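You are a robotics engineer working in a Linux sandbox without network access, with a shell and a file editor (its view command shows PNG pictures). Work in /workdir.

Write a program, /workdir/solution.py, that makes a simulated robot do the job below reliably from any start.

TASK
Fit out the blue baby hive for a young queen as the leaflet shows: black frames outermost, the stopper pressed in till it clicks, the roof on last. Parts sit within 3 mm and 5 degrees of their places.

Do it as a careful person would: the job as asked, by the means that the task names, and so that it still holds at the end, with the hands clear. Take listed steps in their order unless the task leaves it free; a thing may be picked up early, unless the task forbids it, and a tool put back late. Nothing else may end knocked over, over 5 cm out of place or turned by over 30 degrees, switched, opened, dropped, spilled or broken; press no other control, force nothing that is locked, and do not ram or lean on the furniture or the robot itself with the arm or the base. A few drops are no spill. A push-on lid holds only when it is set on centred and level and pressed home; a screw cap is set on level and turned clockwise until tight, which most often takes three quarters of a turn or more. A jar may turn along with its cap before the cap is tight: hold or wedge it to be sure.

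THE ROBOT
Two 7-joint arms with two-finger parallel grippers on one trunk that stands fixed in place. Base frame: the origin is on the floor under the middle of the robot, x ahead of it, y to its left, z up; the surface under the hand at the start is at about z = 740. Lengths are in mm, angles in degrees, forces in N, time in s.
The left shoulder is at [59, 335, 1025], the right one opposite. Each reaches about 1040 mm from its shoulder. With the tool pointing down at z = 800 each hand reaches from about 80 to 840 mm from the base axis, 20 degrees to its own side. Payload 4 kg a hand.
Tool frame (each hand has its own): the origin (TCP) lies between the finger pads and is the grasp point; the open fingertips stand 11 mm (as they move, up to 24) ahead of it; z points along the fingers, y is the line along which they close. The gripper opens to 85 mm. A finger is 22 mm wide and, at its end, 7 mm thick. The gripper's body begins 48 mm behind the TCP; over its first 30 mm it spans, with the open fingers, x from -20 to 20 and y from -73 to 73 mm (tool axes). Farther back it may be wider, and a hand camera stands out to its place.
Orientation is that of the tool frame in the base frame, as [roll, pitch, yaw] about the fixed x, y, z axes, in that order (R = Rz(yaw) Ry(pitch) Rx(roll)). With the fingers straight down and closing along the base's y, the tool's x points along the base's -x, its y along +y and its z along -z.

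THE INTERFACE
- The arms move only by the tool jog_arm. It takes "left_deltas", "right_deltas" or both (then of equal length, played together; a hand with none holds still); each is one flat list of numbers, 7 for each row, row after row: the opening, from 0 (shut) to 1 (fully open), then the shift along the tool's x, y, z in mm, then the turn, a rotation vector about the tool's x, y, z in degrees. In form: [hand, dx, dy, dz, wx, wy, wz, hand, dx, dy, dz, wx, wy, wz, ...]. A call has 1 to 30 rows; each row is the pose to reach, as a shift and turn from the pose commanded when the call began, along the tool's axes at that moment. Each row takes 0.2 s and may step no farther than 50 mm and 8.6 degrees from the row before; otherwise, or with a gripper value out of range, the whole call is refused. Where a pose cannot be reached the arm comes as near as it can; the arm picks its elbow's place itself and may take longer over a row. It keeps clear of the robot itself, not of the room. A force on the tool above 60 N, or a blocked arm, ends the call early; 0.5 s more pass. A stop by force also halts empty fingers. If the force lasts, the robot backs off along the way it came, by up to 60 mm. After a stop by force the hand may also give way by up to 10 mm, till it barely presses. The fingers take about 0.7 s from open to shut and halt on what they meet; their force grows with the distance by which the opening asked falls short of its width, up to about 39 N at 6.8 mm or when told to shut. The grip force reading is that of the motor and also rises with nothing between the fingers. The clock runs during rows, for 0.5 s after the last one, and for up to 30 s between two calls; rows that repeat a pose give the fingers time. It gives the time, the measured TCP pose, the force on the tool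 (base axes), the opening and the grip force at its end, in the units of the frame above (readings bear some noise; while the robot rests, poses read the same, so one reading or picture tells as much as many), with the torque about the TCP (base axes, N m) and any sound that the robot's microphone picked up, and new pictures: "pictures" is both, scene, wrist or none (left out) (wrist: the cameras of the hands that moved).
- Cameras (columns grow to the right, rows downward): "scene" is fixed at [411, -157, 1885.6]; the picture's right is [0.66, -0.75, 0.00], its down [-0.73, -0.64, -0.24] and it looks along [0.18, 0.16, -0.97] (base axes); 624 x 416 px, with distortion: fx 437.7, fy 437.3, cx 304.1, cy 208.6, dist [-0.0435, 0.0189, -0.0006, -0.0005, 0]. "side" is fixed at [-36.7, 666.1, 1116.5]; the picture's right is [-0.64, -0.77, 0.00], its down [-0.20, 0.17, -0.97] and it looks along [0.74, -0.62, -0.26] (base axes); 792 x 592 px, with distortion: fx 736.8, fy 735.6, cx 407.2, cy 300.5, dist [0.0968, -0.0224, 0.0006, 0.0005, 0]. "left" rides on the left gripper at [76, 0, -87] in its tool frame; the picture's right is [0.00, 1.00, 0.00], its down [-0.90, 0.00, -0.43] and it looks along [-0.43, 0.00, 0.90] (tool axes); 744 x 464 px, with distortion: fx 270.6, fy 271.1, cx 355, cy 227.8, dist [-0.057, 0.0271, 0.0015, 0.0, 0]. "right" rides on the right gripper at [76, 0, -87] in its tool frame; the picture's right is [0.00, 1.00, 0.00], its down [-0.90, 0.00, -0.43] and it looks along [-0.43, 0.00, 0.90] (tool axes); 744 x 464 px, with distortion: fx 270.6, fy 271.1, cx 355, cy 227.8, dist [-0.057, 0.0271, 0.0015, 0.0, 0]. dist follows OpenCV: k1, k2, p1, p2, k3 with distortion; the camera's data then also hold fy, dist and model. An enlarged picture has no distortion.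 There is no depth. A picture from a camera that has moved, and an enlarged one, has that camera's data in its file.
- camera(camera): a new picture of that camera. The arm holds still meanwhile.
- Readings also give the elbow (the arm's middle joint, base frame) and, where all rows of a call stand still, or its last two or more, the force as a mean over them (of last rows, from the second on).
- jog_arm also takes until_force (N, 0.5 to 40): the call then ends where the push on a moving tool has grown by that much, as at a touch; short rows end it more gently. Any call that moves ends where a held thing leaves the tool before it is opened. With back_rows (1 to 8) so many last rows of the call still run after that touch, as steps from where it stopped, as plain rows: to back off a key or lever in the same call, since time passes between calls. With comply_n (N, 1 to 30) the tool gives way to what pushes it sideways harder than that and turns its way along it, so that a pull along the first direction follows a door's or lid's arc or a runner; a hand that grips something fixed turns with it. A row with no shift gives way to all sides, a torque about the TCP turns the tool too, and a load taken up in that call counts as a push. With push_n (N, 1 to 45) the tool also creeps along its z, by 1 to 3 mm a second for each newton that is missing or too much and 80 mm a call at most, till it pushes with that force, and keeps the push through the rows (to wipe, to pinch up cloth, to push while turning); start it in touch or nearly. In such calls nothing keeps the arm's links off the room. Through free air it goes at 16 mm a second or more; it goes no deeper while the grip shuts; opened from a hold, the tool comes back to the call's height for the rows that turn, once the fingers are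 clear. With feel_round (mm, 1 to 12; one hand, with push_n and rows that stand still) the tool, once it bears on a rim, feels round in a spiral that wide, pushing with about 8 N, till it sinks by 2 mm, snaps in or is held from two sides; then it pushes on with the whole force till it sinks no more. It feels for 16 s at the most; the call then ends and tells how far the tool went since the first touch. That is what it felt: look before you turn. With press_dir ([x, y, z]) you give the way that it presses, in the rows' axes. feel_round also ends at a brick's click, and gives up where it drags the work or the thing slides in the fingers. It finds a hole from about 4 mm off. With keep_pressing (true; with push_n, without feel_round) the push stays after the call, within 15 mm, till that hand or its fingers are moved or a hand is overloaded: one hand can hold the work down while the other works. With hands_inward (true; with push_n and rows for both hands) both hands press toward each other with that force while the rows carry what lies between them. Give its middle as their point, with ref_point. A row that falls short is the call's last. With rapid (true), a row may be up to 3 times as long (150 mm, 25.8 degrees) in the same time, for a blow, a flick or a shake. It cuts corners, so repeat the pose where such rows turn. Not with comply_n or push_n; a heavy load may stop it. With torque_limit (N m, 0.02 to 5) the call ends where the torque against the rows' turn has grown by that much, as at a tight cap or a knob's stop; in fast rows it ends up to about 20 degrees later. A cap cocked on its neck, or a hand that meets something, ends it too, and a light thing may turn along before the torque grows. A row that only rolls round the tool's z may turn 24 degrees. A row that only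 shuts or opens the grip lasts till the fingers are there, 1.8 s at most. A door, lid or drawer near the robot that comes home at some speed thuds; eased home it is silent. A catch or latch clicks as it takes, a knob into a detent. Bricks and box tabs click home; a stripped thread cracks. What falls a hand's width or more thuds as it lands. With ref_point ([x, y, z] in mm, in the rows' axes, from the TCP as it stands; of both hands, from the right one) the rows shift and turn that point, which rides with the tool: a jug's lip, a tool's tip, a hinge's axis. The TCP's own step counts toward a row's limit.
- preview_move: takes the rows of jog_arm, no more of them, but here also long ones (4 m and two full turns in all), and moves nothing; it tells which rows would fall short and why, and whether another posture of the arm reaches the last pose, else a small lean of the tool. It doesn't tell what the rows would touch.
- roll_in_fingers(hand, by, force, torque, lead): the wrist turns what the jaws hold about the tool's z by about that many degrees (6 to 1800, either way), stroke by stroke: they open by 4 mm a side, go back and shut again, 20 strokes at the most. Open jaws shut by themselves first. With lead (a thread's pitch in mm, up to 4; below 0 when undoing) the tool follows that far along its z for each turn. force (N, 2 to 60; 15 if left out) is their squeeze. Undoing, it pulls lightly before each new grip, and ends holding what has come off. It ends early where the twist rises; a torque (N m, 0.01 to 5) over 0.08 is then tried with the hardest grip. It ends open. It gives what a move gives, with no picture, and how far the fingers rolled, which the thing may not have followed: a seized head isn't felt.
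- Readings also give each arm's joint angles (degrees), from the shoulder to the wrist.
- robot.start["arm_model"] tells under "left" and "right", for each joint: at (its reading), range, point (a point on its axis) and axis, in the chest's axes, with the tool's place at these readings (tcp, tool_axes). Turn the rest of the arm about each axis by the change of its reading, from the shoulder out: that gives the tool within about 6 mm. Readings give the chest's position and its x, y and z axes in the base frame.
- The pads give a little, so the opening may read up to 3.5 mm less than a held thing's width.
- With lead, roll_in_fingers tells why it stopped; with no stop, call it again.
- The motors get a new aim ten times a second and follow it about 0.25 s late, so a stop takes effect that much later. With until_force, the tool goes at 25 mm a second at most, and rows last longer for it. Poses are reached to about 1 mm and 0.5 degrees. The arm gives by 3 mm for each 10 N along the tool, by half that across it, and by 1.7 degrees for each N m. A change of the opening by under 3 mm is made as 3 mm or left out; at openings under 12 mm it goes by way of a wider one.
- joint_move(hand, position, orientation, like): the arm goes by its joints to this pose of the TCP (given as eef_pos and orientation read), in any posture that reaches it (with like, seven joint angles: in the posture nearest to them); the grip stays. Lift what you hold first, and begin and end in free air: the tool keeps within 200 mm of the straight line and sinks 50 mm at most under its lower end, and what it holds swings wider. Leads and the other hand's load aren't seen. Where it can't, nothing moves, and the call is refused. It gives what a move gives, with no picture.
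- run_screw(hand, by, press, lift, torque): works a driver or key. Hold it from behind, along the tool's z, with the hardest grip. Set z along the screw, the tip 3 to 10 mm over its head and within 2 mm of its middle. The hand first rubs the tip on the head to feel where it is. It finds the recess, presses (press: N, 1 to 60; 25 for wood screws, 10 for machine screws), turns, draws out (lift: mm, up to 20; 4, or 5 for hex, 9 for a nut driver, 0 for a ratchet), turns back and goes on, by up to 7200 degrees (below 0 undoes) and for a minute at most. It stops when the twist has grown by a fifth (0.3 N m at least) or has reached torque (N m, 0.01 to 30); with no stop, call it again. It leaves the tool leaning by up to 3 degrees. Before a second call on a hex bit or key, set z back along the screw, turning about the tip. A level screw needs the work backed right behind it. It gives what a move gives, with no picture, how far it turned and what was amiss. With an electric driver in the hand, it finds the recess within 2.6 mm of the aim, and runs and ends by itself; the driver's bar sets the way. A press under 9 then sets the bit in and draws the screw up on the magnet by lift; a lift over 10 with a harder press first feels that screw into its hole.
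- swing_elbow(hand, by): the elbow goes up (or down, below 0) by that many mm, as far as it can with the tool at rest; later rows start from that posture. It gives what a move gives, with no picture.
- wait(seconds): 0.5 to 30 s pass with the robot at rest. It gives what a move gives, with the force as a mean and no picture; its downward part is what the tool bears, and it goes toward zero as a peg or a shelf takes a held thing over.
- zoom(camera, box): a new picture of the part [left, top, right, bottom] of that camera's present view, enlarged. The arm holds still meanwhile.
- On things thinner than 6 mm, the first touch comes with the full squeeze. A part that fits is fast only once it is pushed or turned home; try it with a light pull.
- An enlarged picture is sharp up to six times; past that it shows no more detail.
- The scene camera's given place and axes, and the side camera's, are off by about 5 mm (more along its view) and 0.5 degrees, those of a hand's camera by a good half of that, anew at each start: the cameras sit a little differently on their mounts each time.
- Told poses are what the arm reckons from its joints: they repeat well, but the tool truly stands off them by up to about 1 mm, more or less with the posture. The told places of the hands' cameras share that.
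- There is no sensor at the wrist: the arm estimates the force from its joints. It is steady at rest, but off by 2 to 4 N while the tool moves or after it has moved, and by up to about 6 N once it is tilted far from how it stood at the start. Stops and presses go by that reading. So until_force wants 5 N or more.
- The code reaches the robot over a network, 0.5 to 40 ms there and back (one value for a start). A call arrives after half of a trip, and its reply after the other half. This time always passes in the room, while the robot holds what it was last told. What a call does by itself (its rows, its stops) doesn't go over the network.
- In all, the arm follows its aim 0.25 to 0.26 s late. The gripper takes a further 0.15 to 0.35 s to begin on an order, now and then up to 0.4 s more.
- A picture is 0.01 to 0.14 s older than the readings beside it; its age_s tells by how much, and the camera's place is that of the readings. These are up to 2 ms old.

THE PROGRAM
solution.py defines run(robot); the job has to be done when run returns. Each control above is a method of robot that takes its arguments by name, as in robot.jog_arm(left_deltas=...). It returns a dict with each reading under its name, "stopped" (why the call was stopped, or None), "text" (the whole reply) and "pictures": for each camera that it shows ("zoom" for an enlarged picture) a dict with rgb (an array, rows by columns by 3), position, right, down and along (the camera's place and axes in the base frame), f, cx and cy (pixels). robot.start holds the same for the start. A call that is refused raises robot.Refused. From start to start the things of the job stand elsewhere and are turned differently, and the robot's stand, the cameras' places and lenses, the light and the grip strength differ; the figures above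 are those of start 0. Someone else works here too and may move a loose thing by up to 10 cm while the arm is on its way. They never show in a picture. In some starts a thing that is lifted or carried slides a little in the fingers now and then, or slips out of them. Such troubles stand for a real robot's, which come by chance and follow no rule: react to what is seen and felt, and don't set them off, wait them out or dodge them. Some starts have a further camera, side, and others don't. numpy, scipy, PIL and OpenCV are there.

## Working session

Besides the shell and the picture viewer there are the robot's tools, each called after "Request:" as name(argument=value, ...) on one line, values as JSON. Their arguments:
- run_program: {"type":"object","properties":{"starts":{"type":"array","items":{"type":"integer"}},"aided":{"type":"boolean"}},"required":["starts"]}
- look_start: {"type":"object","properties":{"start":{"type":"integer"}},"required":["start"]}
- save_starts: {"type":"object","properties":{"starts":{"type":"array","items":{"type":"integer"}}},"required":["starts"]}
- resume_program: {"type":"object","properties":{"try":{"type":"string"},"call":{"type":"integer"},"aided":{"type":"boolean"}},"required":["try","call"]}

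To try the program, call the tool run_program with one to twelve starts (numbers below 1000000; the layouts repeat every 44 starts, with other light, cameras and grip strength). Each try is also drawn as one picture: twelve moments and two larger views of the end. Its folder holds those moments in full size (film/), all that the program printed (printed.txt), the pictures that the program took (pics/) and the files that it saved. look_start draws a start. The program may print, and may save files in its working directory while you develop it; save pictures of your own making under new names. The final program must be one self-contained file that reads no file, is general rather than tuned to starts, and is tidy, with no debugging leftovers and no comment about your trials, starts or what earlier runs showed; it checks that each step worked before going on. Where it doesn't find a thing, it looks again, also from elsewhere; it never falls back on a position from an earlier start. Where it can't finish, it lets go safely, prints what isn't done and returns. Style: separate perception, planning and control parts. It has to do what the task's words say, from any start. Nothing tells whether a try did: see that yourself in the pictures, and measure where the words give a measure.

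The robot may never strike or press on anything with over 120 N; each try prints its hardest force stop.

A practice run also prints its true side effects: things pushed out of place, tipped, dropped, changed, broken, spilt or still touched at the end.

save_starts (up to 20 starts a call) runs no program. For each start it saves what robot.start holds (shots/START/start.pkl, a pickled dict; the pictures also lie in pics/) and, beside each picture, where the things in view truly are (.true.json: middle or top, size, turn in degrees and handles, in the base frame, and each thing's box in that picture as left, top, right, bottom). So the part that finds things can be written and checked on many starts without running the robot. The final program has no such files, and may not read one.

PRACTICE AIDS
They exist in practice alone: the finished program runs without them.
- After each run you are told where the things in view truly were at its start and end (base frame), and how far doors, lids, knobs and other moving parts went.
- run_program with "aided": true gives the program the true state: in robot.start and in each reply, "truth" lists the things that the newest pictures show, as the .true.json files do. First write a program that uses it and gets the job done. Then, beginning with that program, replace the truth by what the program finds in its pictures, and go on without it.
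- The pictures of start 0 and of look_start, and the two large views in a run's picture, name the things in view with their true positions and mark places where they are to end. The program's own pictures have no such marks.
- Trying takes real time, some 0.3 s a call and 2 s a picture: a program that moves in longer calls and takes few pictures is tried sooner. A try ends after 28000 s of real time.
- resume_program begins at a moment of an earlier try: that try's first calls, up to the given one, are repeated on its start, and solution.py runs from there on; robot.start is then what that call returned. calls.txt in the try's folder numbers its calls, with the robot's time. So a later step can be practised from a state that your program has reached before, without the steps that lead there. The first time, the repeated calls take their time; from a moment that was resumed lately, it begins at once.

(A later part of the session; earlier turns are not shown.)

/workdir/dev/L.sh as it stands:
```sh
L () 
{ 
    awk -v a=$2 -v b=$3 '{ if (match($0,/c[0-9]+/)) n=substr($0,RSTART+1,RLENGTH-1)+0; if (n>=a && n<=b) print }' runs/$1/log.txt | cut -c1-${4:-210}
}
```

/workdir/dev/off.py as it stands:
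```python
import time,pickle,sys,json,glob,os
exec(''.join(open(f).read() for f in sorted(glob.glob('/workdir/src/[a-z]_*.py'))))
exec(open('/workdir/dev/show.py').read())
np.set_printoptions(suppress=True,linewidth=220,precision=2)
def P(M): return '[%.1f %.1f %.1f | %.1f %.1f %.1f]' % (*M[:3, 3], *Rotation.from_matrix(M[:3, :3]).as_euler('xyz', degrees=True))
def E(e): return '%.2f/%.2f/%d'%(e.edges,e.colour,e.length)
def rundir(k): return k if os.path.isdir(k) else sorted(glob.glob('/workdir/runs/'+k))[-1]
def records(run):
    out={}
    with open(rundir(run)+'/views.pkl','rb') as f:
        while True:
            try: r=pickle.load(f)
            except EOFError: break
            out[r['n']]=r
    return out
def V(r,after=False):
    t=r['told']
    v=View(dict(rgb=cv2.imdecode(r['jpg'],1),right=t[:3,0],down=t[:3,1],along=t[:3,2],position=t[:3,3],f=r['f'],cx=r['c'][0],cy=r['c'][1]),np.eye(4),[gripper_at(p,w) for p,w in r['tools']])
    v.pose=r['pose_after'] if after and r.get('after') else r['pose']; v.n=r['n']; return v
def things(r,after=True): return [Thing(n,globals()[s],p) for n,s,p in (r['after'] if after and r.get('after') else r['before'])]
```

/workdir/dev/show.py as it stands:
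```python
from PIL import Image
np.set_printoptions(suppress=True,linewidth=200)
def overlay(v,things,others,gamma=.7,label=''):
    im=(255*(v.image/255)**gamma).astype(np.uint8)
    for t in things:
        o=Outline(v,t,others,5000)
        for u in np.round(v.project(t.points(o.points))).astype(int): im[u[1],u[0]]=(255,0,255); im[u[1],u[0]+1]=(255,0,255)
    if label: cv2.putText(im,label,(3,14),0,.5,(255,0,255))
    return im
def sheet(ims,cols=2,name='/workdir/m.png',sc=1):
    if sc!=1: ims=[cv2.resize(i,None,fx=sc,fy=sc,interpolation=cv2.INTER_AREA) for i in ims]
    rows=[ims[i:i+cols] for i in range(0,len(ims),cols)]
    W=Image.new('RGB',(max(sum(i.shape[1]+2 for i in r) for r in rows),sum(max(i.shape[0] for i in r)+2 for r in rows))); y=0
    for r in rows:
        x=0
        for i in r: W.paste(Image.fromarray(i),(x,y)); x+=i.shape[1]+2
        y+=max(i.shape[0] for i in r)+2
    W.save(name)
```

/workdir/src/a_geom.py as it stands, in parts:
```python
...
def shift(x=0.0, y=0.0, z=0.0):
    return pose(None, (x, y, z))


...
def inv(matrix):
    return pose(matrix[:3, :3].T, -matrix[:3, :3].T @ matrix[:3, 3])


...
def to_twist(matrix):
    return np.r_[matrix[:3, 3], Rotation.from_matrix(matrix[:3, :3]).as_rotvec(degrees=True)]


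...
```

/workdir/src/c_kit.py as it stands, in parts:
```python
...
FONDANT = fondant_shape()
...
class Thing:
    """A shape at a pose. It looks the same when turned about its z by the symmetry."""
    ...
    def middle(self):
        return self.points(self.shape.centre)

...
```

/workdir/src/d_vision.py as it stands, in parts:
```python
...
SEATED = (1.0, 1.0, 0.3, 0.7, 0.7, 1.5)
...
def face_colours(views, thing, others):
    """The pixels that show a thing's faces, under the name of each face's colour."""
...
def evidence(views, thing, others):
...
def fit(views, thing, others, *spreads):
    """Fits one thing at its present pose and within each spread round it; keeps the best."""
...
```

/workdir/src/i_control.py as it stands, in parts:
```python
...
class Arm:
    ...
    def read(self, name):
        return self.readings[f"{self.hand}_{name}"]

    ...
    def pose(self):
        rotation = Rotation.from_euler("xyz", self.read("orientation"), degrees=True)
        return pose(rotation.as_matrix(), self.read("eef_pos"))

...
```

```bash
cd /workdir; . dev/L.sh; grep '^!' runs/025_start3/log.txt | cut -c1-200; echo; grep '^!' runs/025_start8/log.txt | cut -c1-200; cat dev/multi.py; cat dev/hooks.py
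```

```text
! c110 DROP feeder at [ 686. -113.  930.]
! located c140 v38 feeder [ 684. -139.  874.] lean 50 err 1.4 tilt 51
! plan R any w30.0 ax0 cost 8.0 skew0 open44
! meet c162 v43 w6.0 ax1
! RECOVERED feeder
! c239 DROP fondant block at [687. -72. 917.]
! located c268 v66 fondant block [713.   1. 767.] lean 91 err 0.7 tilt 90
! plan R any w21.0 ax0 cost 4.6 skew2 open43
! meet c292 v71 w21.0 ax0
! RECOVERED fondant block
! c370 DROP fondant block at [660. -76. 917.]
! located c399 v96 fondant block [712. -40. 768.] lean 89 err 0.7 tilt 90
! plan L any w21.0 ax0 cost 3.5 skew5 open43
! meet c421 v101 w21.0 ax0
! inspect False fondant block None
! located c502 v122 fondant block [ 668. -123.  789.] lean 2 err 1.7 tilt 180
! plan None
! inspect True fondant block [ 2.63 -1.14  6.61  1.36  0.8  -0.32]
! plan None
! inspect False fondant block None
! located c550 v138 fondant block [ 668. -124.  789.] lean 1 err 1.8 tilt 180
! plan None
! inspect False fondant block None
! c564 the fondant block does not sit in its place
! SKIPPING fondant block
! c587 DROP black frame at [724. 112. 924.]
! located c615 v155 black frame [849. 124. 753.] lean 96 err 1.1 tilt 96
! plan L any w7.5 ax2 cost 24.4 skew6 open30
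! meet c638 v160 w18.0 ax0
! RECOVERED black frame
! c870 DROP vent slide at [604. -61. 907.]
! located c902 v234 vent slide [ 609. -172.  754.] lean 88 err 2.0 tilt 90
! RECOVERED vent slide
! c970 DROP inner cover at [ 641. -271.  892.]
! located c999 v261 inner cover [ 633. -313.  759.] lean 0 err 2.2 tilt 0
! RECOVERED inner cover
! c1047 DROP stopper at [ 609. -503.  903.]
! located c1077 v282 stopper [ 676. -513.  757.] lean 0 err 1.3 tilt 0
! RECOVERED stopper
! c1145 the roof slipped out of the fingers
! located c1174 v306 roof [ 758. -392.  776.] lean 1 err 2.0 tilt 0

! c64 DROP queen excluder at [733. -65. 928.]
! located c96 v26 queen excluder [731. -51. 874.] lean 47 err 0.5 tilt 47
! plan R any w4.0 ax0 cost 8.1 skew0 open18
! meet c118 v31 w4.0 ax0
! RECOVERED queen excluder
! c181 DROP feeder at [612. 403. 929.]
! located c210 v52 feeder [609. 409. 797.] lean 0 err 1.3 tilt 0
! RECOVERED feeder
! inspect True fondant block [-1.79  1.6   0.6   0.05 -0.14 -0.34]
! c342 DROP black frame at [761. 284. 923.]
! located c371 v101 black frame [762. 287. 803.] lean 0 err 2.8 tilt 0
! RECOVERED black frame
! c419 DROP comb frame at [729. 105. 923.]
! located c449 v122 comb frame [706. 140. 783.] lean 15 err 0.6 tilt 15
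! plan L any w18.0 ax0 cost 13.6 skew0 open32
! meet c469 v127 w18.0 ax0
! RECOVERED comb frame
! c689 the entrance slide does not go into its place
! located c723 v199 entrance slide [636. 267. 775.] lean 4 err 1.0 tilt 4
! c824 DROP inner cover at [726. -18. 891.]
! located c854 v237 inner cover [718. -37. 866.] lean 0 err 1.1 tilt 0
! RECOVERED inner cover
! c903 DROP stopper at [ 731. -131.  904.]
! located c932 v258 stopper [ 728. -154.  749.] lean 0 err 0.9 tilt 0
! RECOVERED stopper
"""multi.py cols run:n ..."""
exec(open('/workdir/dev/off.py').read())
ims=[]; C={}
for a in sys.argv[2:]:
    run,n=a.split(':'); R=C.setdefault(run,None) or records(run); C[run]=R; n=int(n)
    v=V(R[n],True); th=things(R[n]); ims.append(overlay(v,[] if os.environ.get('RAW') else th,th,gamma=float(os.environ.get('G',.8)),label='%s v%d c%d %s'%(run,n,R[n]['call'],R[n]['hand'])))
sheet(ims,int(sys.argv[1]),sc=float(os.environ.get('SC',1)))
# ---------------- development hooks ----------------
import pickle, time, os, traceback
np.set_printoptions(suppress=True, linewidth=220, precision=2)
DEV = dict(n=0, calls=0, views=[], truth={}, t0=time.process_time())
def P(M): return '[%.1f %.1f %.1f | %.1f %.1f %.1f]' % (*M[:3, 3], *Rotation.from_matrix(M[:3, :3]).as_euler('xyz', degrees=True))
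def log(*a): print('c%d v%d' % (DEV['calls'], DEV['n']), *a)
class Spy:
    def __init__(s, r): s.r = r; s.start = r.start; s.Refused = r.Refused
    def __getattr__(s, name):
        f = getattr(s.r, name)
        def g(**kw):
            DEV['calls'] += 1
            r = f(**kw)
            for t in r.get('truth', []) or []: DEV['truth'].setdefault(t['name'], []).append((DEV['calls'], t))
            DEV['last_truth'] = r.get('truth')
            if name not in ('zoom', 'camera', 'preview_move'):
                h = kw.get('hand') or ('left' if 'left_deltas' in kw else 'right')
                extra = {k: v for k, v in r.items() if not k.startswith(('left_', 'right_', 'chest')) and 'joints allow' not in k and k not in ('text', 't', 'pictures', 'stopped', 'truth')}
                print('   .c%d' % DEV['calls'], name[:5], h[0], 't%.0f' % r['t'], r[h + '_eef_pos'], 'w', r[h + '_gripper_width'], r[h + '_gripper_force'], 'F', r[h + '_ft_force'], 'q', [round(x) for x in r[h + '_joint angles']], {k: v for k, v in kw.items() if k in ('until_force', 'push_n')} or '', r['stopped'] or '', extra or '')
            return r
        return g
_look = Arm.look
def look(s, points=None):
    v = _look(s, points); DEV['n'] += 1; v.n = DEV['n']; v.hand = s.hand
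    v.rec = dict(n=v.n, call=DEV['calls'], hand=s.hand, jpg=cv2.imencode('.jpg', v.image.astype(np.uint8), [cv2.IMWRITE_JPEG_QUALITY, 96, cv2.IMWRITE_JPEG_SAMPLING_FACTOR, cv2.IMWRITE_JPEG_SAMPLING_FACTOR_444])[1], told=v.told, pose=v.pose.copy(), f=v.focal, c=v.principal, tools=[(a.pose, a.width) for a in (s, s.partner)], truth=DEV.get('last_truth'), before=snapshot(), after=None)
    DEV['views'].append((v.rec, v)); flush(4); return v
Arm.look = look
def shape_name(sh): return [k for k, x in globals().items() if x is sh and k.isupper()][0]
def snapshot():
    job = DEV.get('job')
    return [(t.name, shape_name(t.shape), t.pose.copy()) for t in job.scene.known()] if job else []
def mark(views):
    for v in views:
        if hasattr(v, 'rec'): v.rec['after'] = snapshot(); v.rec['pose_after'] = v.pose.copy()
def flush(keep):
    while len(DEV['views']) > keep:
        rec, v = DEV['views'].pop(0)
        with open('views.pkl', 'ab') as f: pickle.dump(rec, f)
def dev_run(robot, main):
    import sys
    out = sys.stdout; sys.stdout = open('log.txt', 'w', buffering=1)
    try: main(Spy(robot))
    except Exception: traceback.print_exc(file=sys.stdout); traceback.print_exc(file=out, limit=-3)
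    finally:
        flush(0); log('cpu', time.process_time() - DEV['t0']); sys.stdout.close(); sys.stdout = out
        print(''.join(l for l in open('log.txt') if l.startswith(('!', 'Not done', 'Done')))[-DEV.get('tail', 900):])
```

```bash
cd /workdir; . dev/L.sh; L 025_start3 440 565 190 | grep -v '^   \.c' ; python3 dev/multi.py 3 025_start3:112 025_start3:113 025_start3:114 025_start3:126 025_start3:127 025_start3:128
```

```text
c453 v105 track hive True ['0.86/0.77/3892'] [701.9 -26.4 740.2 | -0.0 -0.1 -98.8]
c453 v105 track hive True ['0.88/0.89/3752'] [703.4 -27.5 740.1 | -0.1 -0.1 -98.9]
c457 v107 track hive True ['0.87/0.79/4160'] [703.3 -27.5 740.1 | -0.1 -0.1 -98.9]
c457 v107 track hive True ['0.88/0.91/2780'] [703.0 -27.5 739.8 | -0.0 -0.1 -98.9]
c457 v107 track feeder False ['0.57/0.09/157', '0.84/1.00/157'] 
c457 v107 track fondant block True ['0.93/0.91/110', '0.82/1.00/348'] 
c457 v107   sense fondant block [  0.14  -0.86 127.32  -0.58  -0.67   0.46] bias [ 0.89  1.31 -0.33 -0.04  0.04 -0.07] hold [-0.2 -9.2 85.2 | -179.3 -40.7 89.2]
c461 v109 track hive True ['0.89/0.78/4072'] [703.0 -27.3 739.8 | -0.1 -0.1 -98.9]
c461 v109 track hive True ['0.88/0.95/2872'] [703.1 -27.5 739.9 | -0.1 -0.1 -98.9]
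c461 v109 track feeder False ['0.67/0.20/210', '0.84/1.00/110'] 
c461 v109 track fondant block True ['0.90/0.94/110', '0.79/0.85/226'] 
c461 v109   sense fondant block [-1.12 -1.79 72.52 -0.42  0.44 -0.31] bias [ 1.03  1.49 -0.18 -0.04  0.04 -0.08] hold [-0.4 -9.4 85.2 | 179.8 -41.1 90.1]
c462 v109 lower fondant block 43.0
c465 v111 track hive True ['0.88/0.78/4072'] [703.1 -27.6 740.0 | -0.1 -0.1 -98.9]
c465 v111 track hive True ['0.86/0.96/2700'] [703.2 -27.4 740.0 | -0.1 -0.0 -98.9]
c465 v111 track feeder False ['0.60/0.20/292', '0.82/1.00/105'] 
c465 v111 track fondant block True ['0.94/0.94/110', '0.77/0.63/108'] 
c465 v111   sense fondant block [ 0.33 -0.7  42.78 -0.24 -0.17  0.25] bias [ 0.83  1.59 -0.14 -0.03  0.11 -0.08] hold [-0.3 -9.5 84.9 | 179.9 -41.3 90.0]
c475 v114 track hive True ['0.88/0.78/4160'] [703.3 -27.5 740.0 | -0.1 -0.0 -98.9]
c475 v114 track hive True ['0.84/1.00/3656', '0.86/0.95/4140'] [703.2 -27.4 740.0 | -0.1 -0.0 -98.9]
c475 v114 track feeder False ['0.51/0.49/555', '0.50/0.28/832', '0.80/1.00/157'] 
c475 v114 inspect fondant block False None
! inspect False fondant block None
c490 v118 track hive True ['0.86/0.96/4036', '0.78/0.92/3484', '0.86/0.97/3712', '0.84/0.97/4476'] [703.4 -27.3 739.7 | -0.1 -0.0 -98.9]
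c490 v118 track comb board True ['0.84/1.00/924', '0.83/0.98/1468', '0.81/0.92/2404', '0.72/0.96/3192'] 
c490 v118   hunt fondant block [668.0 -122.5 753.4 | 1.0 1.1 -99.0] [ 667.3  -123.13  789.39] 0.78/0.79/534
c490 v118   hunt fondant block [668.1 -124.0 752.7 | 1.6 -0.1 -99.0] [ 667.18 -123.77  788.71] 0.75/0.75/562
c490 v118   hunt fondant block [738.2 -254.0 754.7 | 89.0 -7.6 86.2] [ 774.1  -256.45  755.32] 0.52/0.60/872
c490 v118   hunt fondant block [716.9 -253.0 753.7 | 88.4 -7.1 86.7] [ 752.78 -255.19  754.68] 0.51/0.59/886
c502 v122   hunt fondant block [668.6 -121.5 752.8 | 0.4 2.3 -98.9] [ 668.11 -122.86  788.73] 0.74/0.79/492
c502 v122   hunt fondant block [669.1 -121.7 751.7 | 0.8 2.1 -98.9] [ 668.33 -122.97  787.72] 0.73/0.78/492
c502 v122   hunt fondant block [668.3 -121.2 752.8 | 0.1 2.5 -98.9] [ 667.97 -122.71  788.76] 0.72/0.78/494
c502 v122   hunt fondant block [669.2 -121.1 751.8 | 0.9 2.7 -98.9] [ 668.43 -122.68  787.8 ] 0.66/0.69/458
! located c502 v122 fondant block [ 668. -123.  789.] lean 2 err 1.7 tilt 180
c502 v122 plan fondant block None None None cpu 1.7
! plan None
c509 v124 track hive True ['0.88/0.78/4156'] [703.4 -27.2 740.0 | -0.0 -0.0 -98.9]
c509 v124 track hive True ['0.87/0.90/4176'] [703.3 -27.7 739.8 | -0.1 -0.1 -98.9]
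c516 v127 track hive True ['0.87/0.78/4128'] [703.3 -27.6 739.8 | -0.1 -0.1 -98.9]
c516 v127 track hive True ['0.83/0.99/3616', '0.85/0.95/4152'] [703.3 -27.4 739.9 | -0.1 -0.0 -98.9]
c516 v127 track feeder False ['0.49/0.63/545', '0.49/0.26/837', '0.79/1.00/157'] 
c516 v127 inspect fondant block True [ 2.63 -1.14  6.61  1.36  0.8  -0.32]
! inspect True fondant block [ 2.63 -1.14  6.61  1.36  0.8  -0.32]
c516 v127 plan fondant block None None None cpu 1.7
! plan None
c523 v130 track hive True ['0.86/0.78/4120'] [703.4 -27.4 739.9 | -0.0 -0.0 -98.9]
c523 v130 track hive True ['0.84/1.00/3620', '0.86/0.95/4156'] [703.3 -27.6 739.8 | -0.1 -0.0 -98.9]
c523 v130 track feeder False ['0.45/0.47/532', '0.50/0.25/740', '0.78/1.00/157'] 
c523 v130 inspect fondant block False None
! inspect False fondant block None
c538 v134 track hive True ['0.85/0.95/4028', '0.80/0.94/3456', '0.86/0.98/3720', '0.84/0.98/4464'] [703.3 -27.1 739.4 | -0.1 -0.0 -98.9]
c538 v134 track comb board True ['0.83/0.98/884', '0.80/0.98/1468', '0.84/0.92/2384', '0.72/0.95/3164'] 
c538 v134   hunt fondant block [666.0 -126.4 752.9 | 0.0 -2.5 -99.1] [ 666.26 -124.83  788.86] 0.80/0.69/488
c538 v134   hunt fondant block [665.0 -126.3 752.7 | -1.4 -2.5 -98.9] [ 666.11 -124.85  788.61] 0.80/0.69/492
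c538 v134   hunt fondant block [730.4 -253.5 754.9 | 89.5 -7.8 86.3] [ 766.31 -255.82  755.21] 0.50/0.60/872
c538 v134   hunt fondant block [753.9 -255.0 758.6 | 90.1 -7.8 86.3] [ 789.83 -257.35  758.5 ] 0.51/0.60/872
c550 v138   hunt fondant block [668.4 -123.0 752.6 | 0.5 1.1 -98.9] [ 668.   -123.59  788.57] 0.73/0.69/508
c550 v138   hunt fondant block [668.5 -120.9 752.5 | 0.3 2.8 -98.9] [ 668.05 -122.57  788.48] 0.70/0.78/506
c550 v138   hunt fondant block [668.1 -119.6 751.6 | -0.2 3.8 -98.8] [ 667.85 -121.99  787.54] 0.67/0.65/468
c550 v138   hunt fondant block [669.3 -119.6 751.6 | 0.8 3.9 -98.9] [ 668.42 -122.01  787.53] 0.66/0.65/468
! located c550 v138 fondant block [ 668. -124.  789.] lean 1 err 1.8 tilt 180
c550 v138 plan fondant block None None None cpu 1.7
! plan None
c557 v140 track hive True ['0.88/0.80/4156'] [703.4 -27.7 739.5 | -0.1 -0.0 -98.9]
c557 v140 track hive True ['0.87/0.92/4028'] [703.2 -27.7 739.8 | -0.1 -0.0 -98.9]
c564 v143 track hive True ['0.88/0.80/4136'] [703.2 -27.7 739.9 | -0.1 -0.0 -98.9]
c564 v143 track hive True ['0.83/0.99/3576', '0.84/0.96/4136'] [703.1 -27.6 739.7 | -0.1 -0.0 -98.9]
c564 v143 track feeder False ['0.53/0.71/542', '0.46/0.26/837', '0.81/1.00/157'] 
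c564 v143 inspect fondant block False None
! inspect False fondant block None
! c564 the fondant block does not sit in its place
! SKIPPING fondant block
```

View /workdir/m.png

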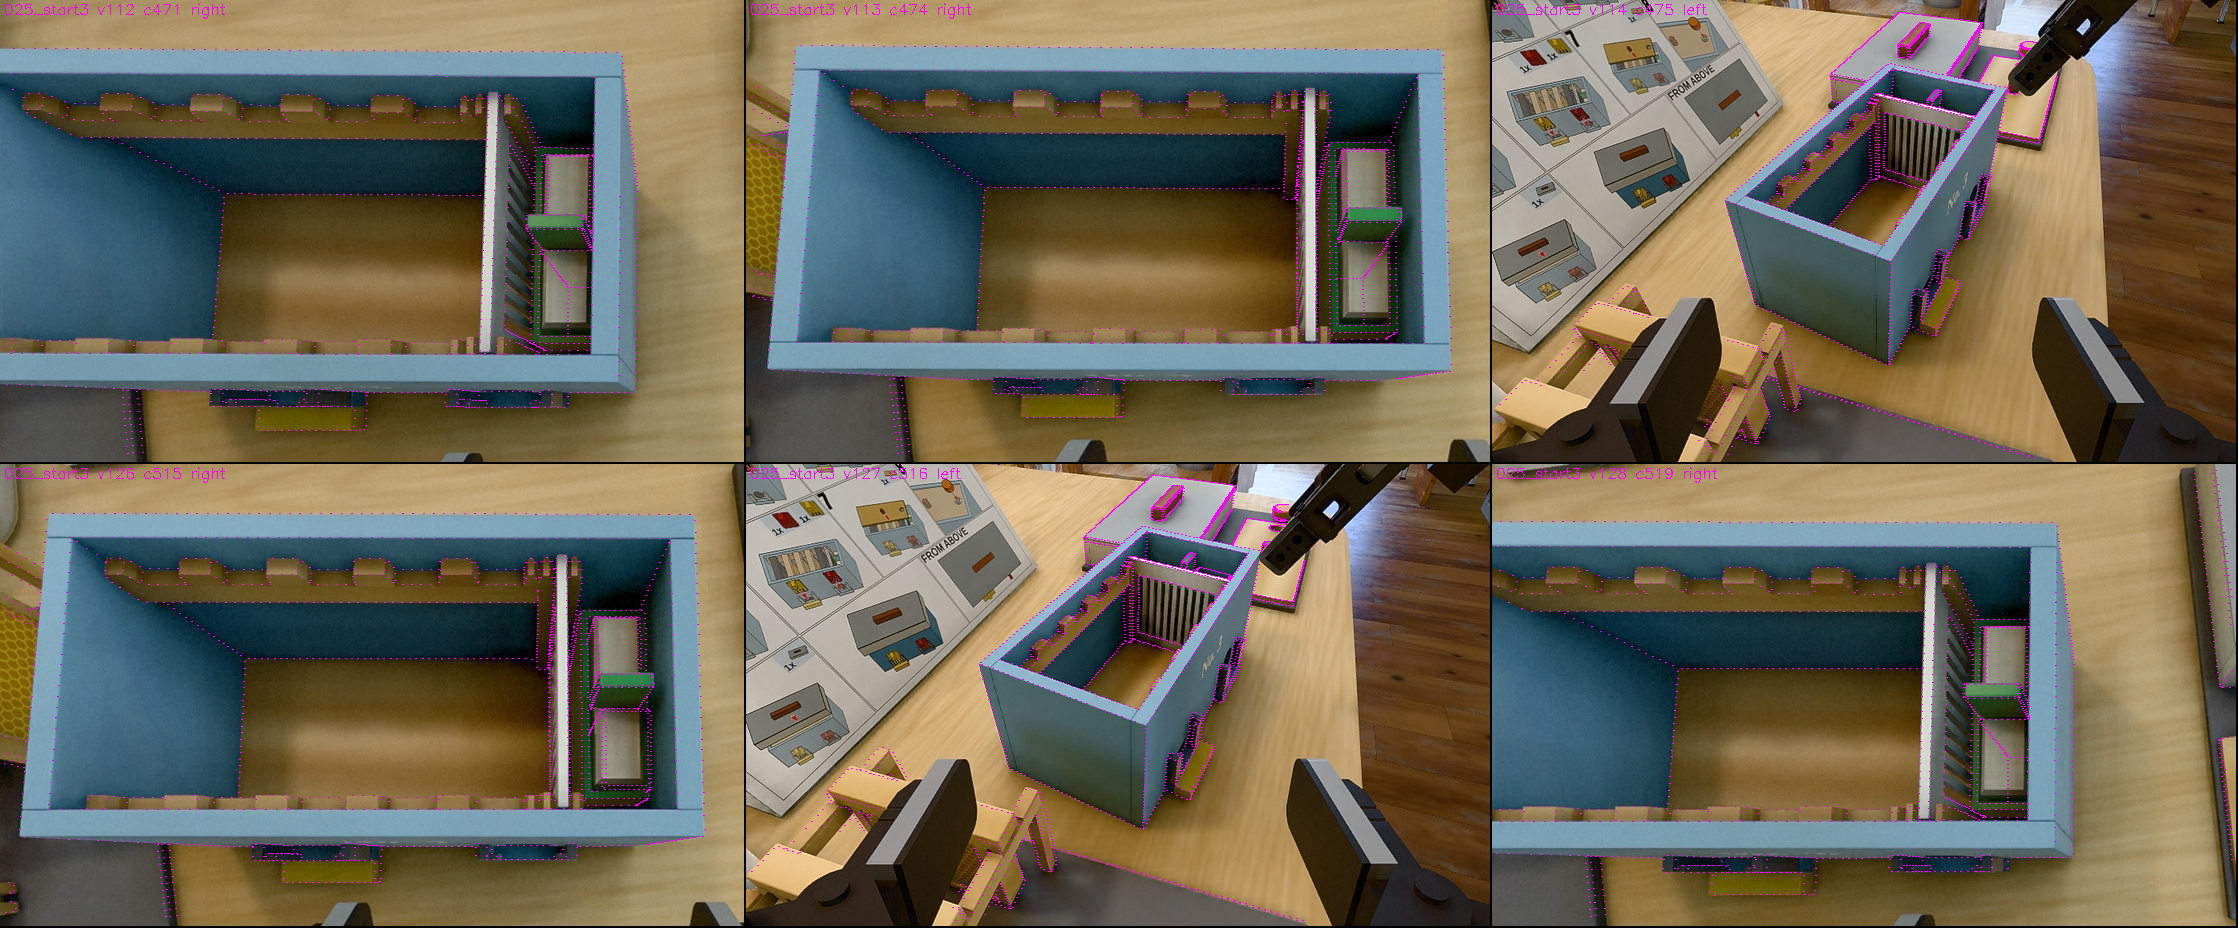

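```bash
cd /workdir; cat dev/off.py; cat > dev/t1.py <<'E'
exec(open('/workdir/dev/off.py').read())
R=records('025_start3')
for ns in ((112,113,114),(125,126,127),(128,129,130),(141,142,143)):
    vs=[V(R[n],True) for n in ns]; th=things(R[ns[-1]])
    print([t.name for t in th])
    feeder=[t for t in th if t.name=='feeder'][0]
    fs=[t for t in th if t.name=='fondant block']
    for side in (1,-1):
        place=feeder.pose@shift(0,22*side,3)
        others=[t for t in th if not (t.name=='fondant block' and np.linalg.norm(t.middle()[:2]-place[:2,3])<10)]
        p=Thing('f',FONDANT,place)
        e0=evidence(vs,p,others); e=fit(vs,p,others,SEATED)
        print(side,e0,e,to_twist(inv(place)@p.pose).round(1),[ (round(evidence([v],p,others).edges,2),round(evidence([v],p,others).colour,2),evidence([v],p,others).length) for v in vs])
        print(np.median(np.concatenate([rgb for c,rgb in face_colours(vs,p,others)]),axis=0))
    print([t for t in R[ns[1]]['truth'] if t['name'] in('fondant block','feeder')])
E
python3 dev/t1.py
```

```text
import time,pickle,sys,json,glob,os
exec(''.join(open(f).read() for f in sorted(glob.glob('/workdir/src/[a-z]_*.py'))))
exec(open('/workdir/dev/show.py').read())
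np.set_printoptions(suppress=True,linewidth=220,precision=2)
def P(M): return '[%.1f %.1f %.1f | %.1f %.1f %.1f]' % (*M[:3, 3], *Rotation.from_matrix(M[:3, :3]).as_euler('xyz', degrees=True))
def E(e): return '%.2f/%.2f/%d'%(e.edges,e.colour,e.length)
def rundir(k): return k if os.path.isdir(k) else sorted(glob.glob('/workdir/runs/'+k))[-1]
def records(run):
    out={}
    with open(rundir(run)+'/views.pkl','rb') as f:
        while True:
            try: r=pickle.load(f)
            except EOFError: break
            out[r['n']]=r
    return out
def V(r,after=False):
    t=r['told']
    v=View(dict(rgb=cv2.imdecode(r['jpg'],1),right=t[:3,0],down=t[:3,1],along=t[:3,2],position=t[:3,3],f=r['f'],cx=r['c'][0],cy=r['c'][1]),np.eye(4),[gripper_at(p,w) for p,w in r['tools']])
    v.pose=r['pose_after'] if after and r.get('after') else r['pose']; v.n=r['n']; return v
def things(r,after=True): return [Thing(n,globals()[s],p) for n,s,p in (r['after'] if after and r.get('after') else r['before'])]
['hive', 'comb board', 'black frame', 'black frame', 'comb frame', 'comb frame', 'comb frame', 'queen excluder', 'feeder', 'fondant block', 'entrance slide', 'vent slide', 'roof', 'inner cover', 'stopper']
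1 Evidence(edges=np.float64(0.5589385516038564), colour=0.5167404413223267, length=370.0) Evidence(edges=np.float64(0.7350520873432179), colour=0.6183745265007019, length=354.0) [ 0.5 -0.8 -0.5 -0.4  0.4  0. ] [(np.float64(0.89), 0.81, 172.0), (np.float64(0.61), 0.52, 182.0), (0.0, 1.0, 0)]
[97.74 89.91 70.02]
-1 Evidence(edges=np.float64(0.48536034122383415), colour=0.4199264645576477, length=496.0) Evidence(edges=np.float64(0.5405847507567084), colour=0.4310886263847351, length=514.0) [ 0.9  1.4 -0.3 -0.1  0.3 -0. ] [(np.float64(0.64), 0.51, 244.0), (np.float64(0.46), 0.39, 270.0), (0.0, 1.0, 0)]
[32.62 39.69 19.81]
[{'name': 'feeder', 'centre': [688.0, -125.0, 798.0], 'size': [30.0, 88.0, 96.0], 'yaw': 82.0, 'tilt': 0, 'foot_top_z': [750.0, 846.0]}, {'name': 'fondant block', 'centre': [667.0, -123.0, 790.0], 'size': [21.0, 35.0, 72.0], 'yaw': 81.0, 'tilt': 180, 'foot_top_z': [754.0, 826.0]}, {'name': 'fondant block', 'centre': [708.0, -129.0, 790.0], 'size': [21.0, 35.0, 72.0], 'yaw': 81.0, 'tilt': 180, 'foot_top_z': [754.0, 826.0]}]
['hive', 'comb board', 'black frame', 'black frame', 'comb frame', 'comb frame', 'comb frame', 'queen excluder', 'feeder', 'fondant block', 'fondant block', 'entrance slide', 'vent slide', 'roof', 'inner cover', 'stopper']
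1 Evidence(edges=np.float64(0.5558651727329136), colour=0.5147038698196411, length=360.0) Evidence(edges=np.float64(0.6926563771408901), colour=0.5750733017921448, length=322.0) [-0.3 -1.1 -0.7 -0.8  0.9 -0.2] [(np.float64(0.87), 0.86, 144.0), (np.float64(0.56), 0.43, 178.0), (0.0, 1.0, 0)]
[97.11 96.84 75.46]
-1 Evidence(edges=np.float64(0.44391600739580983), colour=0.4438609182834625, length=490.0) Evidence(edges=np.float64(0.5298369019494756), colour=0.440835565328598, length=498.0) [ 0.1  0.4  0.  -0.   0.1  0.1] [(np.float64(0.64), 0.52, 242.0), (np.float64(0.43), 0.39, 256.0), (0.0, 1.0, 0)]
[40.55 58.19 24.05]
[{'name': 'feeder', 'centre': [688.0, -125.0, 798.0], 'size': [30.0, 88.0, 96.0], 'yaw': 82.0, 'tilt': 0, 'foot_top_z': [750.0, 846.0]}, {'name': 'fondant block', 'centre': [667.0, -123.0, 790.0], 'size': [21.0, 35.0, 72.0], 'yaw': 81.0, 'tilt': 180, 'foot_top_z': [754.0, 826.0]}, {'name': 'fondant block', 'centre': [708.0, -129.0, 790.0], 'size': [21.0, 35.0, 72.0], 'yaw': 81.0, 'tilt': 180, 'foot_top_z': [754.0, 826.0]}]
['hive', 'comb board', 'black frame', 'black frame', 'comb frame', 'comb frame', 'comb frame', 'queen excluder', 'feeder', 'fondant block', 'entrance slide', 'vent slide', 'roof', 'inner cover', 'stopper']
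1 Evidence(edges=np.float64(0.5943577853936771), colour=0.540215015411377, length=360.0) Evidence(edges=np.float64(0.6712854859048286), colour=0.5942211747169495, length=310.0) [-0.  -0.6 -0.6 -0.4  0.9 -0.3] [(np.float64(0.89), 0.84, 132.0), (np.float64(0.51), 0.47, 178.0), (0.0, 1.0, 0)]
[90.19 89.25 67.25]
-1 Evidence(edges=np.float64(0.4872537934227297), colour=0.4472629725933075, length=490.0) Evidence(edges=np.float64(0.5044305678728628), colour=0.4716934859752655, length=474.0) [ 0.1  0.9 -0.4 -0.6  1.   0.1] [(np.float64(0.58), 0.58, 208.0), (np.float64(0.44), 0.41, 266.0), (0.0, 1.0, 0)]
[37.11 41.32 22.84]
[{'name': 'feeder', 'centre': [688.0, -125.0, 798.0], 'size': [30.0, 88.0, 96.0], 'yaw': 82.0, 'tilt': 0, 'foot_top_z': [750.0, 846.0]}, {'name': 'fondant block', 'centre': [667.0, -123.0, 790.0], 'size': [21.0, 35.0, 72.0], 'yaw': 81.0, 'tilt': 180, 'foot_top_z': [754.0, 826.0]}, {'name': 'fondant block', 'centre': [708.0, -129.0, 790.0], 'size': [21.0, 35.0, 72.0], 'yaw': 81.0, 'tilt': 180, 'foot_top_z': [754.0, 826.0]}]
['hive', 'comb board', 'black frame', 'black frame', 'comb frame', 'comb frame', 'comb frame', 'queen excluder', 'feeder', 'fondant block', 'entrance slide', 'vent slide', 'roof', 'inner cover', 'stopper']
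1 Evidence(edges=np.float64(0.5335243437939376), colour=0.5046309232711792, length=360.0) Evidence(edges=np.float64(0.7236726006935271), colour=0.5684254765510559, length=350.0) [-0.8 -1.6 -0.2 -1.1  0.9  0.1] [(np.float64(0.9), 0.69, 174.0), (np.float64(0.56), 0.49, 176.0), (0.0, 1.0, 0)]
[86.28 84.07 72.62]
-1 Evidence(edges=np.float64(0.38593516472536016), colour=0.4473716914653778, length=490.0) Evidence(edges=np.float64(0.5485500982857169), colour=0.43571022152900696, length=502.0) [ 0.   0.2 -0.3 -1.   0.5  0.3] [(np.float64(0.66), 0.55, 242.0), (np.float64(0.45), 0.37, 260.0), (0.0, 1.0, 0)]
[32.78 44.88 21.08]
[{'name': 'feeder', 'centre': [688.0, -125.0, 798.0], 'size': [30.0, 88.0, 96.0], 'yaw': 82.0, 'tilt': 0, 'foot_top_z': [750.0, 846.0]}, {'name': 'fondant block', 'centre': [667.0, -123.0, 790.0], 'size': [21.0, 35.0, 72.0], 'yaw': 81.0, 'tilt': 180, 'foot_top_z': [754.0, 826.0]}, {'name': 'fondant block', 'centre': [708.0, -129.0, 790.0], 'size': [21.0, 35.0, 72.0], 'yaw': 81.0, 'tilt': 180, 'foot_top_z': [754.0, 826.0]}]
```

```bash
cd /workdir; . dev/L.sh; L 025_start8 625 692 200 | grep -v 'track hive' | cut -c1-190 | head -120
```

```text
   .c625 jog_a l t1196 [614.3, 267.6, 896.3] w 25.5 0.0 F [1.6, 0.9, 1.8] q [-28, 40, -52, 123, 122, 36, -113]   
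   .c626 jog_a l t1201 [614.4, 268.1, 807.1] w 25.5 0.0 F [0.3, 1.7, 2.0] q [-26, 56, -50, 125, 139, 50, -123] {'until_force': 6.0}  
   .c627 jog_a l t1203 [614.4, 268.2, 807.0] w 11.9 35.1 F [0.3, 1.5, 2.1] q [-26, 56, -50, 125, 139, 50, -123]   
   .c628 jog_a l t1204 [615.0, 268.2, 833.2] w 11.9 34.8 F [-0.1, 0.1, 0.4] q [-27, 51, -51, 125, 134, 46, -121]   
   .c629 jog_a l t1209 [614.8, 35.1, 942.0] w 11.9 34.5 F [0.8, 1.4, 1.5] q [13, 44, -49, 93, 83, 62, -104]   
   .c630 jog_a l t1210 [614.9, 35.1, 942.4] w 11.9 34.9 F [0.8, 1.5, 1.5] q [13, 44, -49, 93, 83, 62, -104]   
c632 v171 track entrance slide True ['0.95/0.97/165', '0.80/0.92/325'] 
c632 v171   sense entrance slide [  0.48 -11.56 128.35   0.14   0.18  -0.27] bias [ 1.09  0.45  0.52  0.03 -0.12 -0.16] hold [-0.2 -30.3 62.0 | 179.9 -39.9 90.1]
   .c633 jog_a l t1212 [614.8, 35.1, 942.3] w 11.9 35.0 F [1.0, 1.5, 1.5] q [13, 44, -49, 93, 83, 62, -104] {'until_force': 6.0}  
   .c634 jog_a l t1217 [622.4, 36.6, 855.4] w 11.9 34.2 F [1.0, 0.6, 2.0] q [15, 52, -43, 96, 93, 58, -115] {'until_force': 6.0}  
c636 v173 track entrance slide True ['0.95/1.00/159', '0.83/0.96/312'] 
c636 v173   sense entrance slide [-0.34 -3.74 41.3   0.57  0.64  0.09] bias [ 0.92  0.29  0.82  0.01 -0.09 -0.15] hold [-0.4 -29.9 62.0 | 179.3 -39.5 90.2]
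   .c637 jog_a l t1218 [622.9, 36.8, 855.4] w 11.9 34.5 F [1.1, 1.4, 2.1] q [15, 52, -44, 96, 93, 58, -115] {'until_force': 6.0}  
   .c638 jog_a l t1220 [626.7, 37.2, 848.3] w 11.9 34.9 F [-0.4, 1.5, 1.7] q [15, 52, -43, 96, 93, 57, -115] {'until_force': 6.0}  
c640 v175 track entrance slide True ['0.81/1.00/166', '0.83/0.83/312'] 
c640 v175   sense entrance slide [ 0.42 -0.31 34.6  -0.21  0.04 -0.01] bias [ 1.14  0.42  0.66  0.04 -0.09 -0.17] hold [-0.7 -29.9 61.4 | 179.4 -39.5 90.2]
   .c641 jog_a l t1221 [626.8, 37.3, 847.6] w 11.9 35.3 F [-0.1, 1.3, 1.6] q [15, 52, -43, 96, 94, 57, -115] {'until_force': 6.0}  
c641 v175 lower entrance slide 0.0
   .c642 jog_a l t1223 [626.6, 37.8, 839.3] w 11.9 34.8 F [0.6, 1.2, 1.3] q [15, 53, -42, 96, 95, 57, -117] {'until_force': 6.0} stopped in row 4 (left hand): the force on the tool changed b
   .c643 jog_a l t1224 [627.0, 36.9, 843.4] w 11.9 34.9 F [0.6, 0.3, 1.6] q [15, 53, -42, 96, 94, 57, -116]   
   .c644 jog_a l t1225 [627.0, 37.0, 845.7] w 11.9 34.9 F [1.2, 1.2, 0.4] q [15, 53, -43, 96, 94, 57, -115] {'until_force': 6.0}  
c646 v177 track entrance slide True ['0.84/1.00/163', '0.84/0.85/312'] 
c646 v177   sense entrance slide [ 0.34 -0.17 31.62 -0.28 -0.02  0.18] bias [ 1.15  0.4   0.66  0.09 -0.02 -0.13] hold [-0.6 -29.8 61.8 | 179.1 -39.5 90.2]
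   .c647 jog_a l t1226 [627.0, 36.9, 845.5] w 11.9 34.5 F [1.5, 1.2, 0.4] q [15, 53, -43, 96, 94, 57, -115] {'until_force': 6.0}  
   .c648 jog_a l t1228 [627.4, 37.0, 840.9] w 11.9 34.7 F [-0.2, 1.3, 2.4] q [15, 53, -42, 96, 94, 56, -116] {'until_force': 6.0} stopped in row 3 (left hand): the force on the tool changed 
   .c649 jog_a l t1229 [627.1, 37.0, 843.9] w 11.9 35.8 F [-0.1, 0.7, 1.4] q [15, 53, -42, 96, 94, 56, -116]   
   .c650 jog_a l t1230 [626.5, 37.5, 845.9] w 11.9 35.1 F [0.9, 0.8, 1.5] q [15, 52, -42, 97, 94, 56, -116] {'until_force': 6.0}  
c652 v179 track entrance slide True ['0.85/0.98/162', '0.77/0.88/312'] 
c652 v179   sense entrance slide [ 0.4  -0.47 31.65  0.11 -0.67 -0.29] bias [ 0.96  0.42  0.87  0.07  0.01 -0.13] hold [-0.3 -30.0 61.9 | 179.8 -39.6 89.9]
   .c653 jog_a l t1232 [627.4, 36.7, 846.4] w 11.9 35.0 F [0.9, 0.9, 0.9] q [16, 52, -42, 96, 94, 57, -115] {'until_force': 6.0}  
   .c654 jog_a l t1233 [627.5, 37.6, 838.8] w 11.9 34.4 F [0.4, 1.5, 2.0] q [16, 53, -42, 96, 95, 57, -116] {'until_force': 6.0} stopped in row 3 (left hand): the force on the tool changed b
   .c655 jog_a l t1234 [626.9, 37.0, 842.7] w 11.9 34.7 F [2.8, 2.1, 1.2] q [16, 53, -42, 96, 94, 57, -116]   
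   .c656 jog_a l t1235 [626.4, 36.7, 845.4] w 11.9 34.9 F [1.3, 1.7, 1.5] q [16, 52, -42, 96, 93, 57, -115] {'until_force': 6.0}  
c658 v181 track entrance slide True ['0.87/1.00/159', '0.84/0.88/307'] 
c658 v181   sense entrance slide [-0.53 -1.14 31.75  0.12  1.02  0.42] bias [ 0.97  0.41  0.64  0.05 -0.02 -0.15] hold [-0.8 -29.6 61.5 | 178.3 -39.4 90.5]
   .c659 jog_a l t1236 [626.9, 37.2, 844.5] w 11.9 34.7 F [0.5, 0.8, 1.6] q [15, 52, -42, 97, 95, 55, -117] {'until_force': 6.0}  
   .c660 jog_a l t1238 [627.4, 37.9, 839.1] w 11.9 34.7 F [-0.9, 2.7, 3.3] q [15, 53, -42, 97, 95, 55, -118] {'until_force': 6.0} stopped in row 3 (left hand): the force on the tool changed 
   .c661 jog_a l t1239 [627.3, 36.9, 842.6] w 11.9 34.8 F [0.0, 0.8, 1.4] q [15, 52, -42, 97, 95, 55, -117]   
   .c662 jog_a l t1240 [627.1, 37.0, 844.8] w 11.9 35.0 F [0.9, 1.1, 1.0] q [15, 52, -42, 96, 94, 55, -115] {'until_force': 6.0}  
c664 v183 track entrance slide True ['0.82/0.97/163', '0.82/0.84/313'] 
c664 v183   sense entrance slide [ 0.33 -0.37 30.74 -0.24  0.1  -0.39] bias [ 1.04  0.57  0.84  0.06 -0.01 -0.12] hold [-1.1 -30.1 61.5 | 178.4 -39.4 90.4]
   .c665 jog_a l t1241 [627.1, 37.1, 844.6] w 11.9 35.0 F [1.0, 1.2, 1.1] q [15, 52, -42, 96, 94, 55, -116] {'until_force': 6.0}  
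   .c666 jog_a l t1243 [627.3, 37.5, 839.7] w 11.9 34.9 F [0.8, 1.1, 2.1] q [15, 52, -41, 97, 95, 55, -116] {'until_force': 6.0} stopped in row 3 (left hand): the force on the tool changed b
   .c667 jog_a l t1244 [626.5, 36.6, 843.8] w 11.9 34.3 F [0.6, 2.2, 1.1] q [15, 52, -42, 97, 94, 55, -116]   
   .c668 jog_a l t1245 [627.2, 36.0, 845.6] w 11.9 34.4 F [0.6, 1.6, 1.0] q [15, 52, -42, 96, 93, 55, -116] {'until_force': 6.0}  
c670 v185 track entrance slide True ['0.82/0.95/156', '0.83/0.85/307'] 
c670 v185   sense entrance slide [ 1.05 -0.75 31.75 -0.3  -0.36  0.15] bias [ 1.03  0.4   0.76  0.11 -0.02 -0.16] hold [-0.6 -29.6 61.4 | 178.8 -39.2 90.3]
   .c671 jog_a l t1246 [627.1, 36.0, 845.5] w 11.9 34.5 F [0.6, 1.7, 0.9] q [15, 52, -42, 96, 93, 55, -116] {'until_force': 6.0}  
   .c672 jog_a l t1248 [626.9, 37.1, 838.4] w 11.9 34.8 F [0.7, 1.0, 2.1] q [16, 53, -41, 96, 94, 55, -117] {'until_force': 6.0} stopped in row 3 (left hand): the force on the tool changed b
   .c673 jog_a l t1249 [627.4, 35.6, 843.0] w 11.9 34.9 F [1.1, 0.8, 1.3] q [16, 52, -41, 96, 93, 55, -116]   
   .c674 jog_a l t1250 [626.9, 35.4, 844.8] w 11.9 34.7 F [0.7, 0.9, 1.4] q [16, 52, -41, 96, 93, 55, -116] {'until_force': 6.0}  
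c676 v187 track entrance slide True ['0.83/0.99/159', '0.77/0.85/312'] 
c676 v187   sense entrance slide [ 1.45 -0.58 30.5  -0.25 -0.62 -0.29] bias [ 1.05  0.39  0.72  0.06 -0.03 -0.14] hold [-0.6 -29.9 61.9 | 179.4 -39.3 89.9]
   .c677 jog_a l t1251 [626.6, 34.5, 844.7] w 11.9 34.7 F [0.9, 1.5, 1.5] q [16, 52, -41, 96, 94, 56, -116] {'until_force': 6.0}  
   .c678 jog_a l t1253 [627.3, 34.9, 839.9] w 11.9 34.4 F [-0.1, 2.5, 2.1] q [17, 53, -40, 96, 93, 56, -116] {'until_force': 6.0} stopped in row 3 (left hand): the force on the tool changed 
   .c679 jog_a l t1254 [627.2, 34.2, 843.9] w 11.9 34.7 F [0.6, 1.2, 0.5] q [16, 52, -41, 96, 93, 55, -115]   
   .c680 jog_a l t1255 [627.3, 36.1, 846.3] w 11.9 35.2 F [0.3, 1.1, 0.1] q [16, 52, -41, 96, 93, 55, -115] {'until_force': 6.0}  
c682 v189 track entrance slide True ['0.86/0.97/163', '0.83/0.83/309'] 
c682 v189   sense entrance slide [-1.23  0.17 32.57  0.28  0.94 -0.29] bias [ 0.86  0.44  0.73  0.06 -0.01 -0.15] hold [-0.9 -29.8 61.5 | 178.2 -39.1 90.5]
   .c683 jog_a l t1256 [627.0, 36.0, 845.4] w 11.9 35.3 F [1.3, 1.2, 1.6] q [15, 52, -41, 97, 94, 54, -116] {'until_force': 6.0}  
   .c684 jog_a l t1258 [626.6, 35.9, 839.9] w 11.9 34.8 F [0.9, 1.7, 1.3] q [16, 52, -41, 97, 94, 54, -117] {'until_force': 6.0} stopped in row 3 (left hand): the force on the tool changed b
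   .c685 jog_a l t1259 [627.1, 35.9, 844.4] w 11.9 35.0 F [1.3, 1.8, 0.6] q [16, 52, -41, 97, 94, 54, -116]   
   .c686 jog_a l t1260 [627.5, 35.4, 845.5] w 11.9 35.1 F [-0.3, 1.1, 0.7] q [16, 52, -41, 96, 93, 54, -116] {'until_force': 6.0}  
c688 v191 track entrance slide True ['0.83/0.94/159', '0.83/0.86/310'] 
c688 v191   sense entrance slide [ 1.37 -0.03 31.91  0.06 -1.32 -0.5 ] bias [ 0.83  0.56  0.6   0.07  0.   -0.14] hold [-0.5 -29.8 61.4 | 179.6 -39.0 89.8]
   .c689 jog_a l t1261 [628.0, 34.7, 845.7] w 11.9 34.7 F [0.4, 1.5, 1.5] q [16, 52, -41, 95, 92, 55, -114] {'until_force': 6.0}  
! c689 the entrance slide does not go into its place
the entrance slide does not go into its place
   .c690 jog_a l t1264 [628.4, 34.5, 941.7] w 11.9 35.5 F [0.3, 1.7, 0.9] q [14, 44, -46, 90, 80, 60, -100]   
   .c691 jog_a l t1268 [616.2, 268.4, 939.8] w 11.9 34.4 F [0.7, 0.5, 2.3] q [-26, 30, -47, 119, 104, 25, -100]   
   .c692 jog_a l t1269 [616.2, 268.3, 939.7] w 11.9 35.0 F [0.8, 0.6, 2.0] q [-26, 30, -47, 119, 104, 25, -100]   
```

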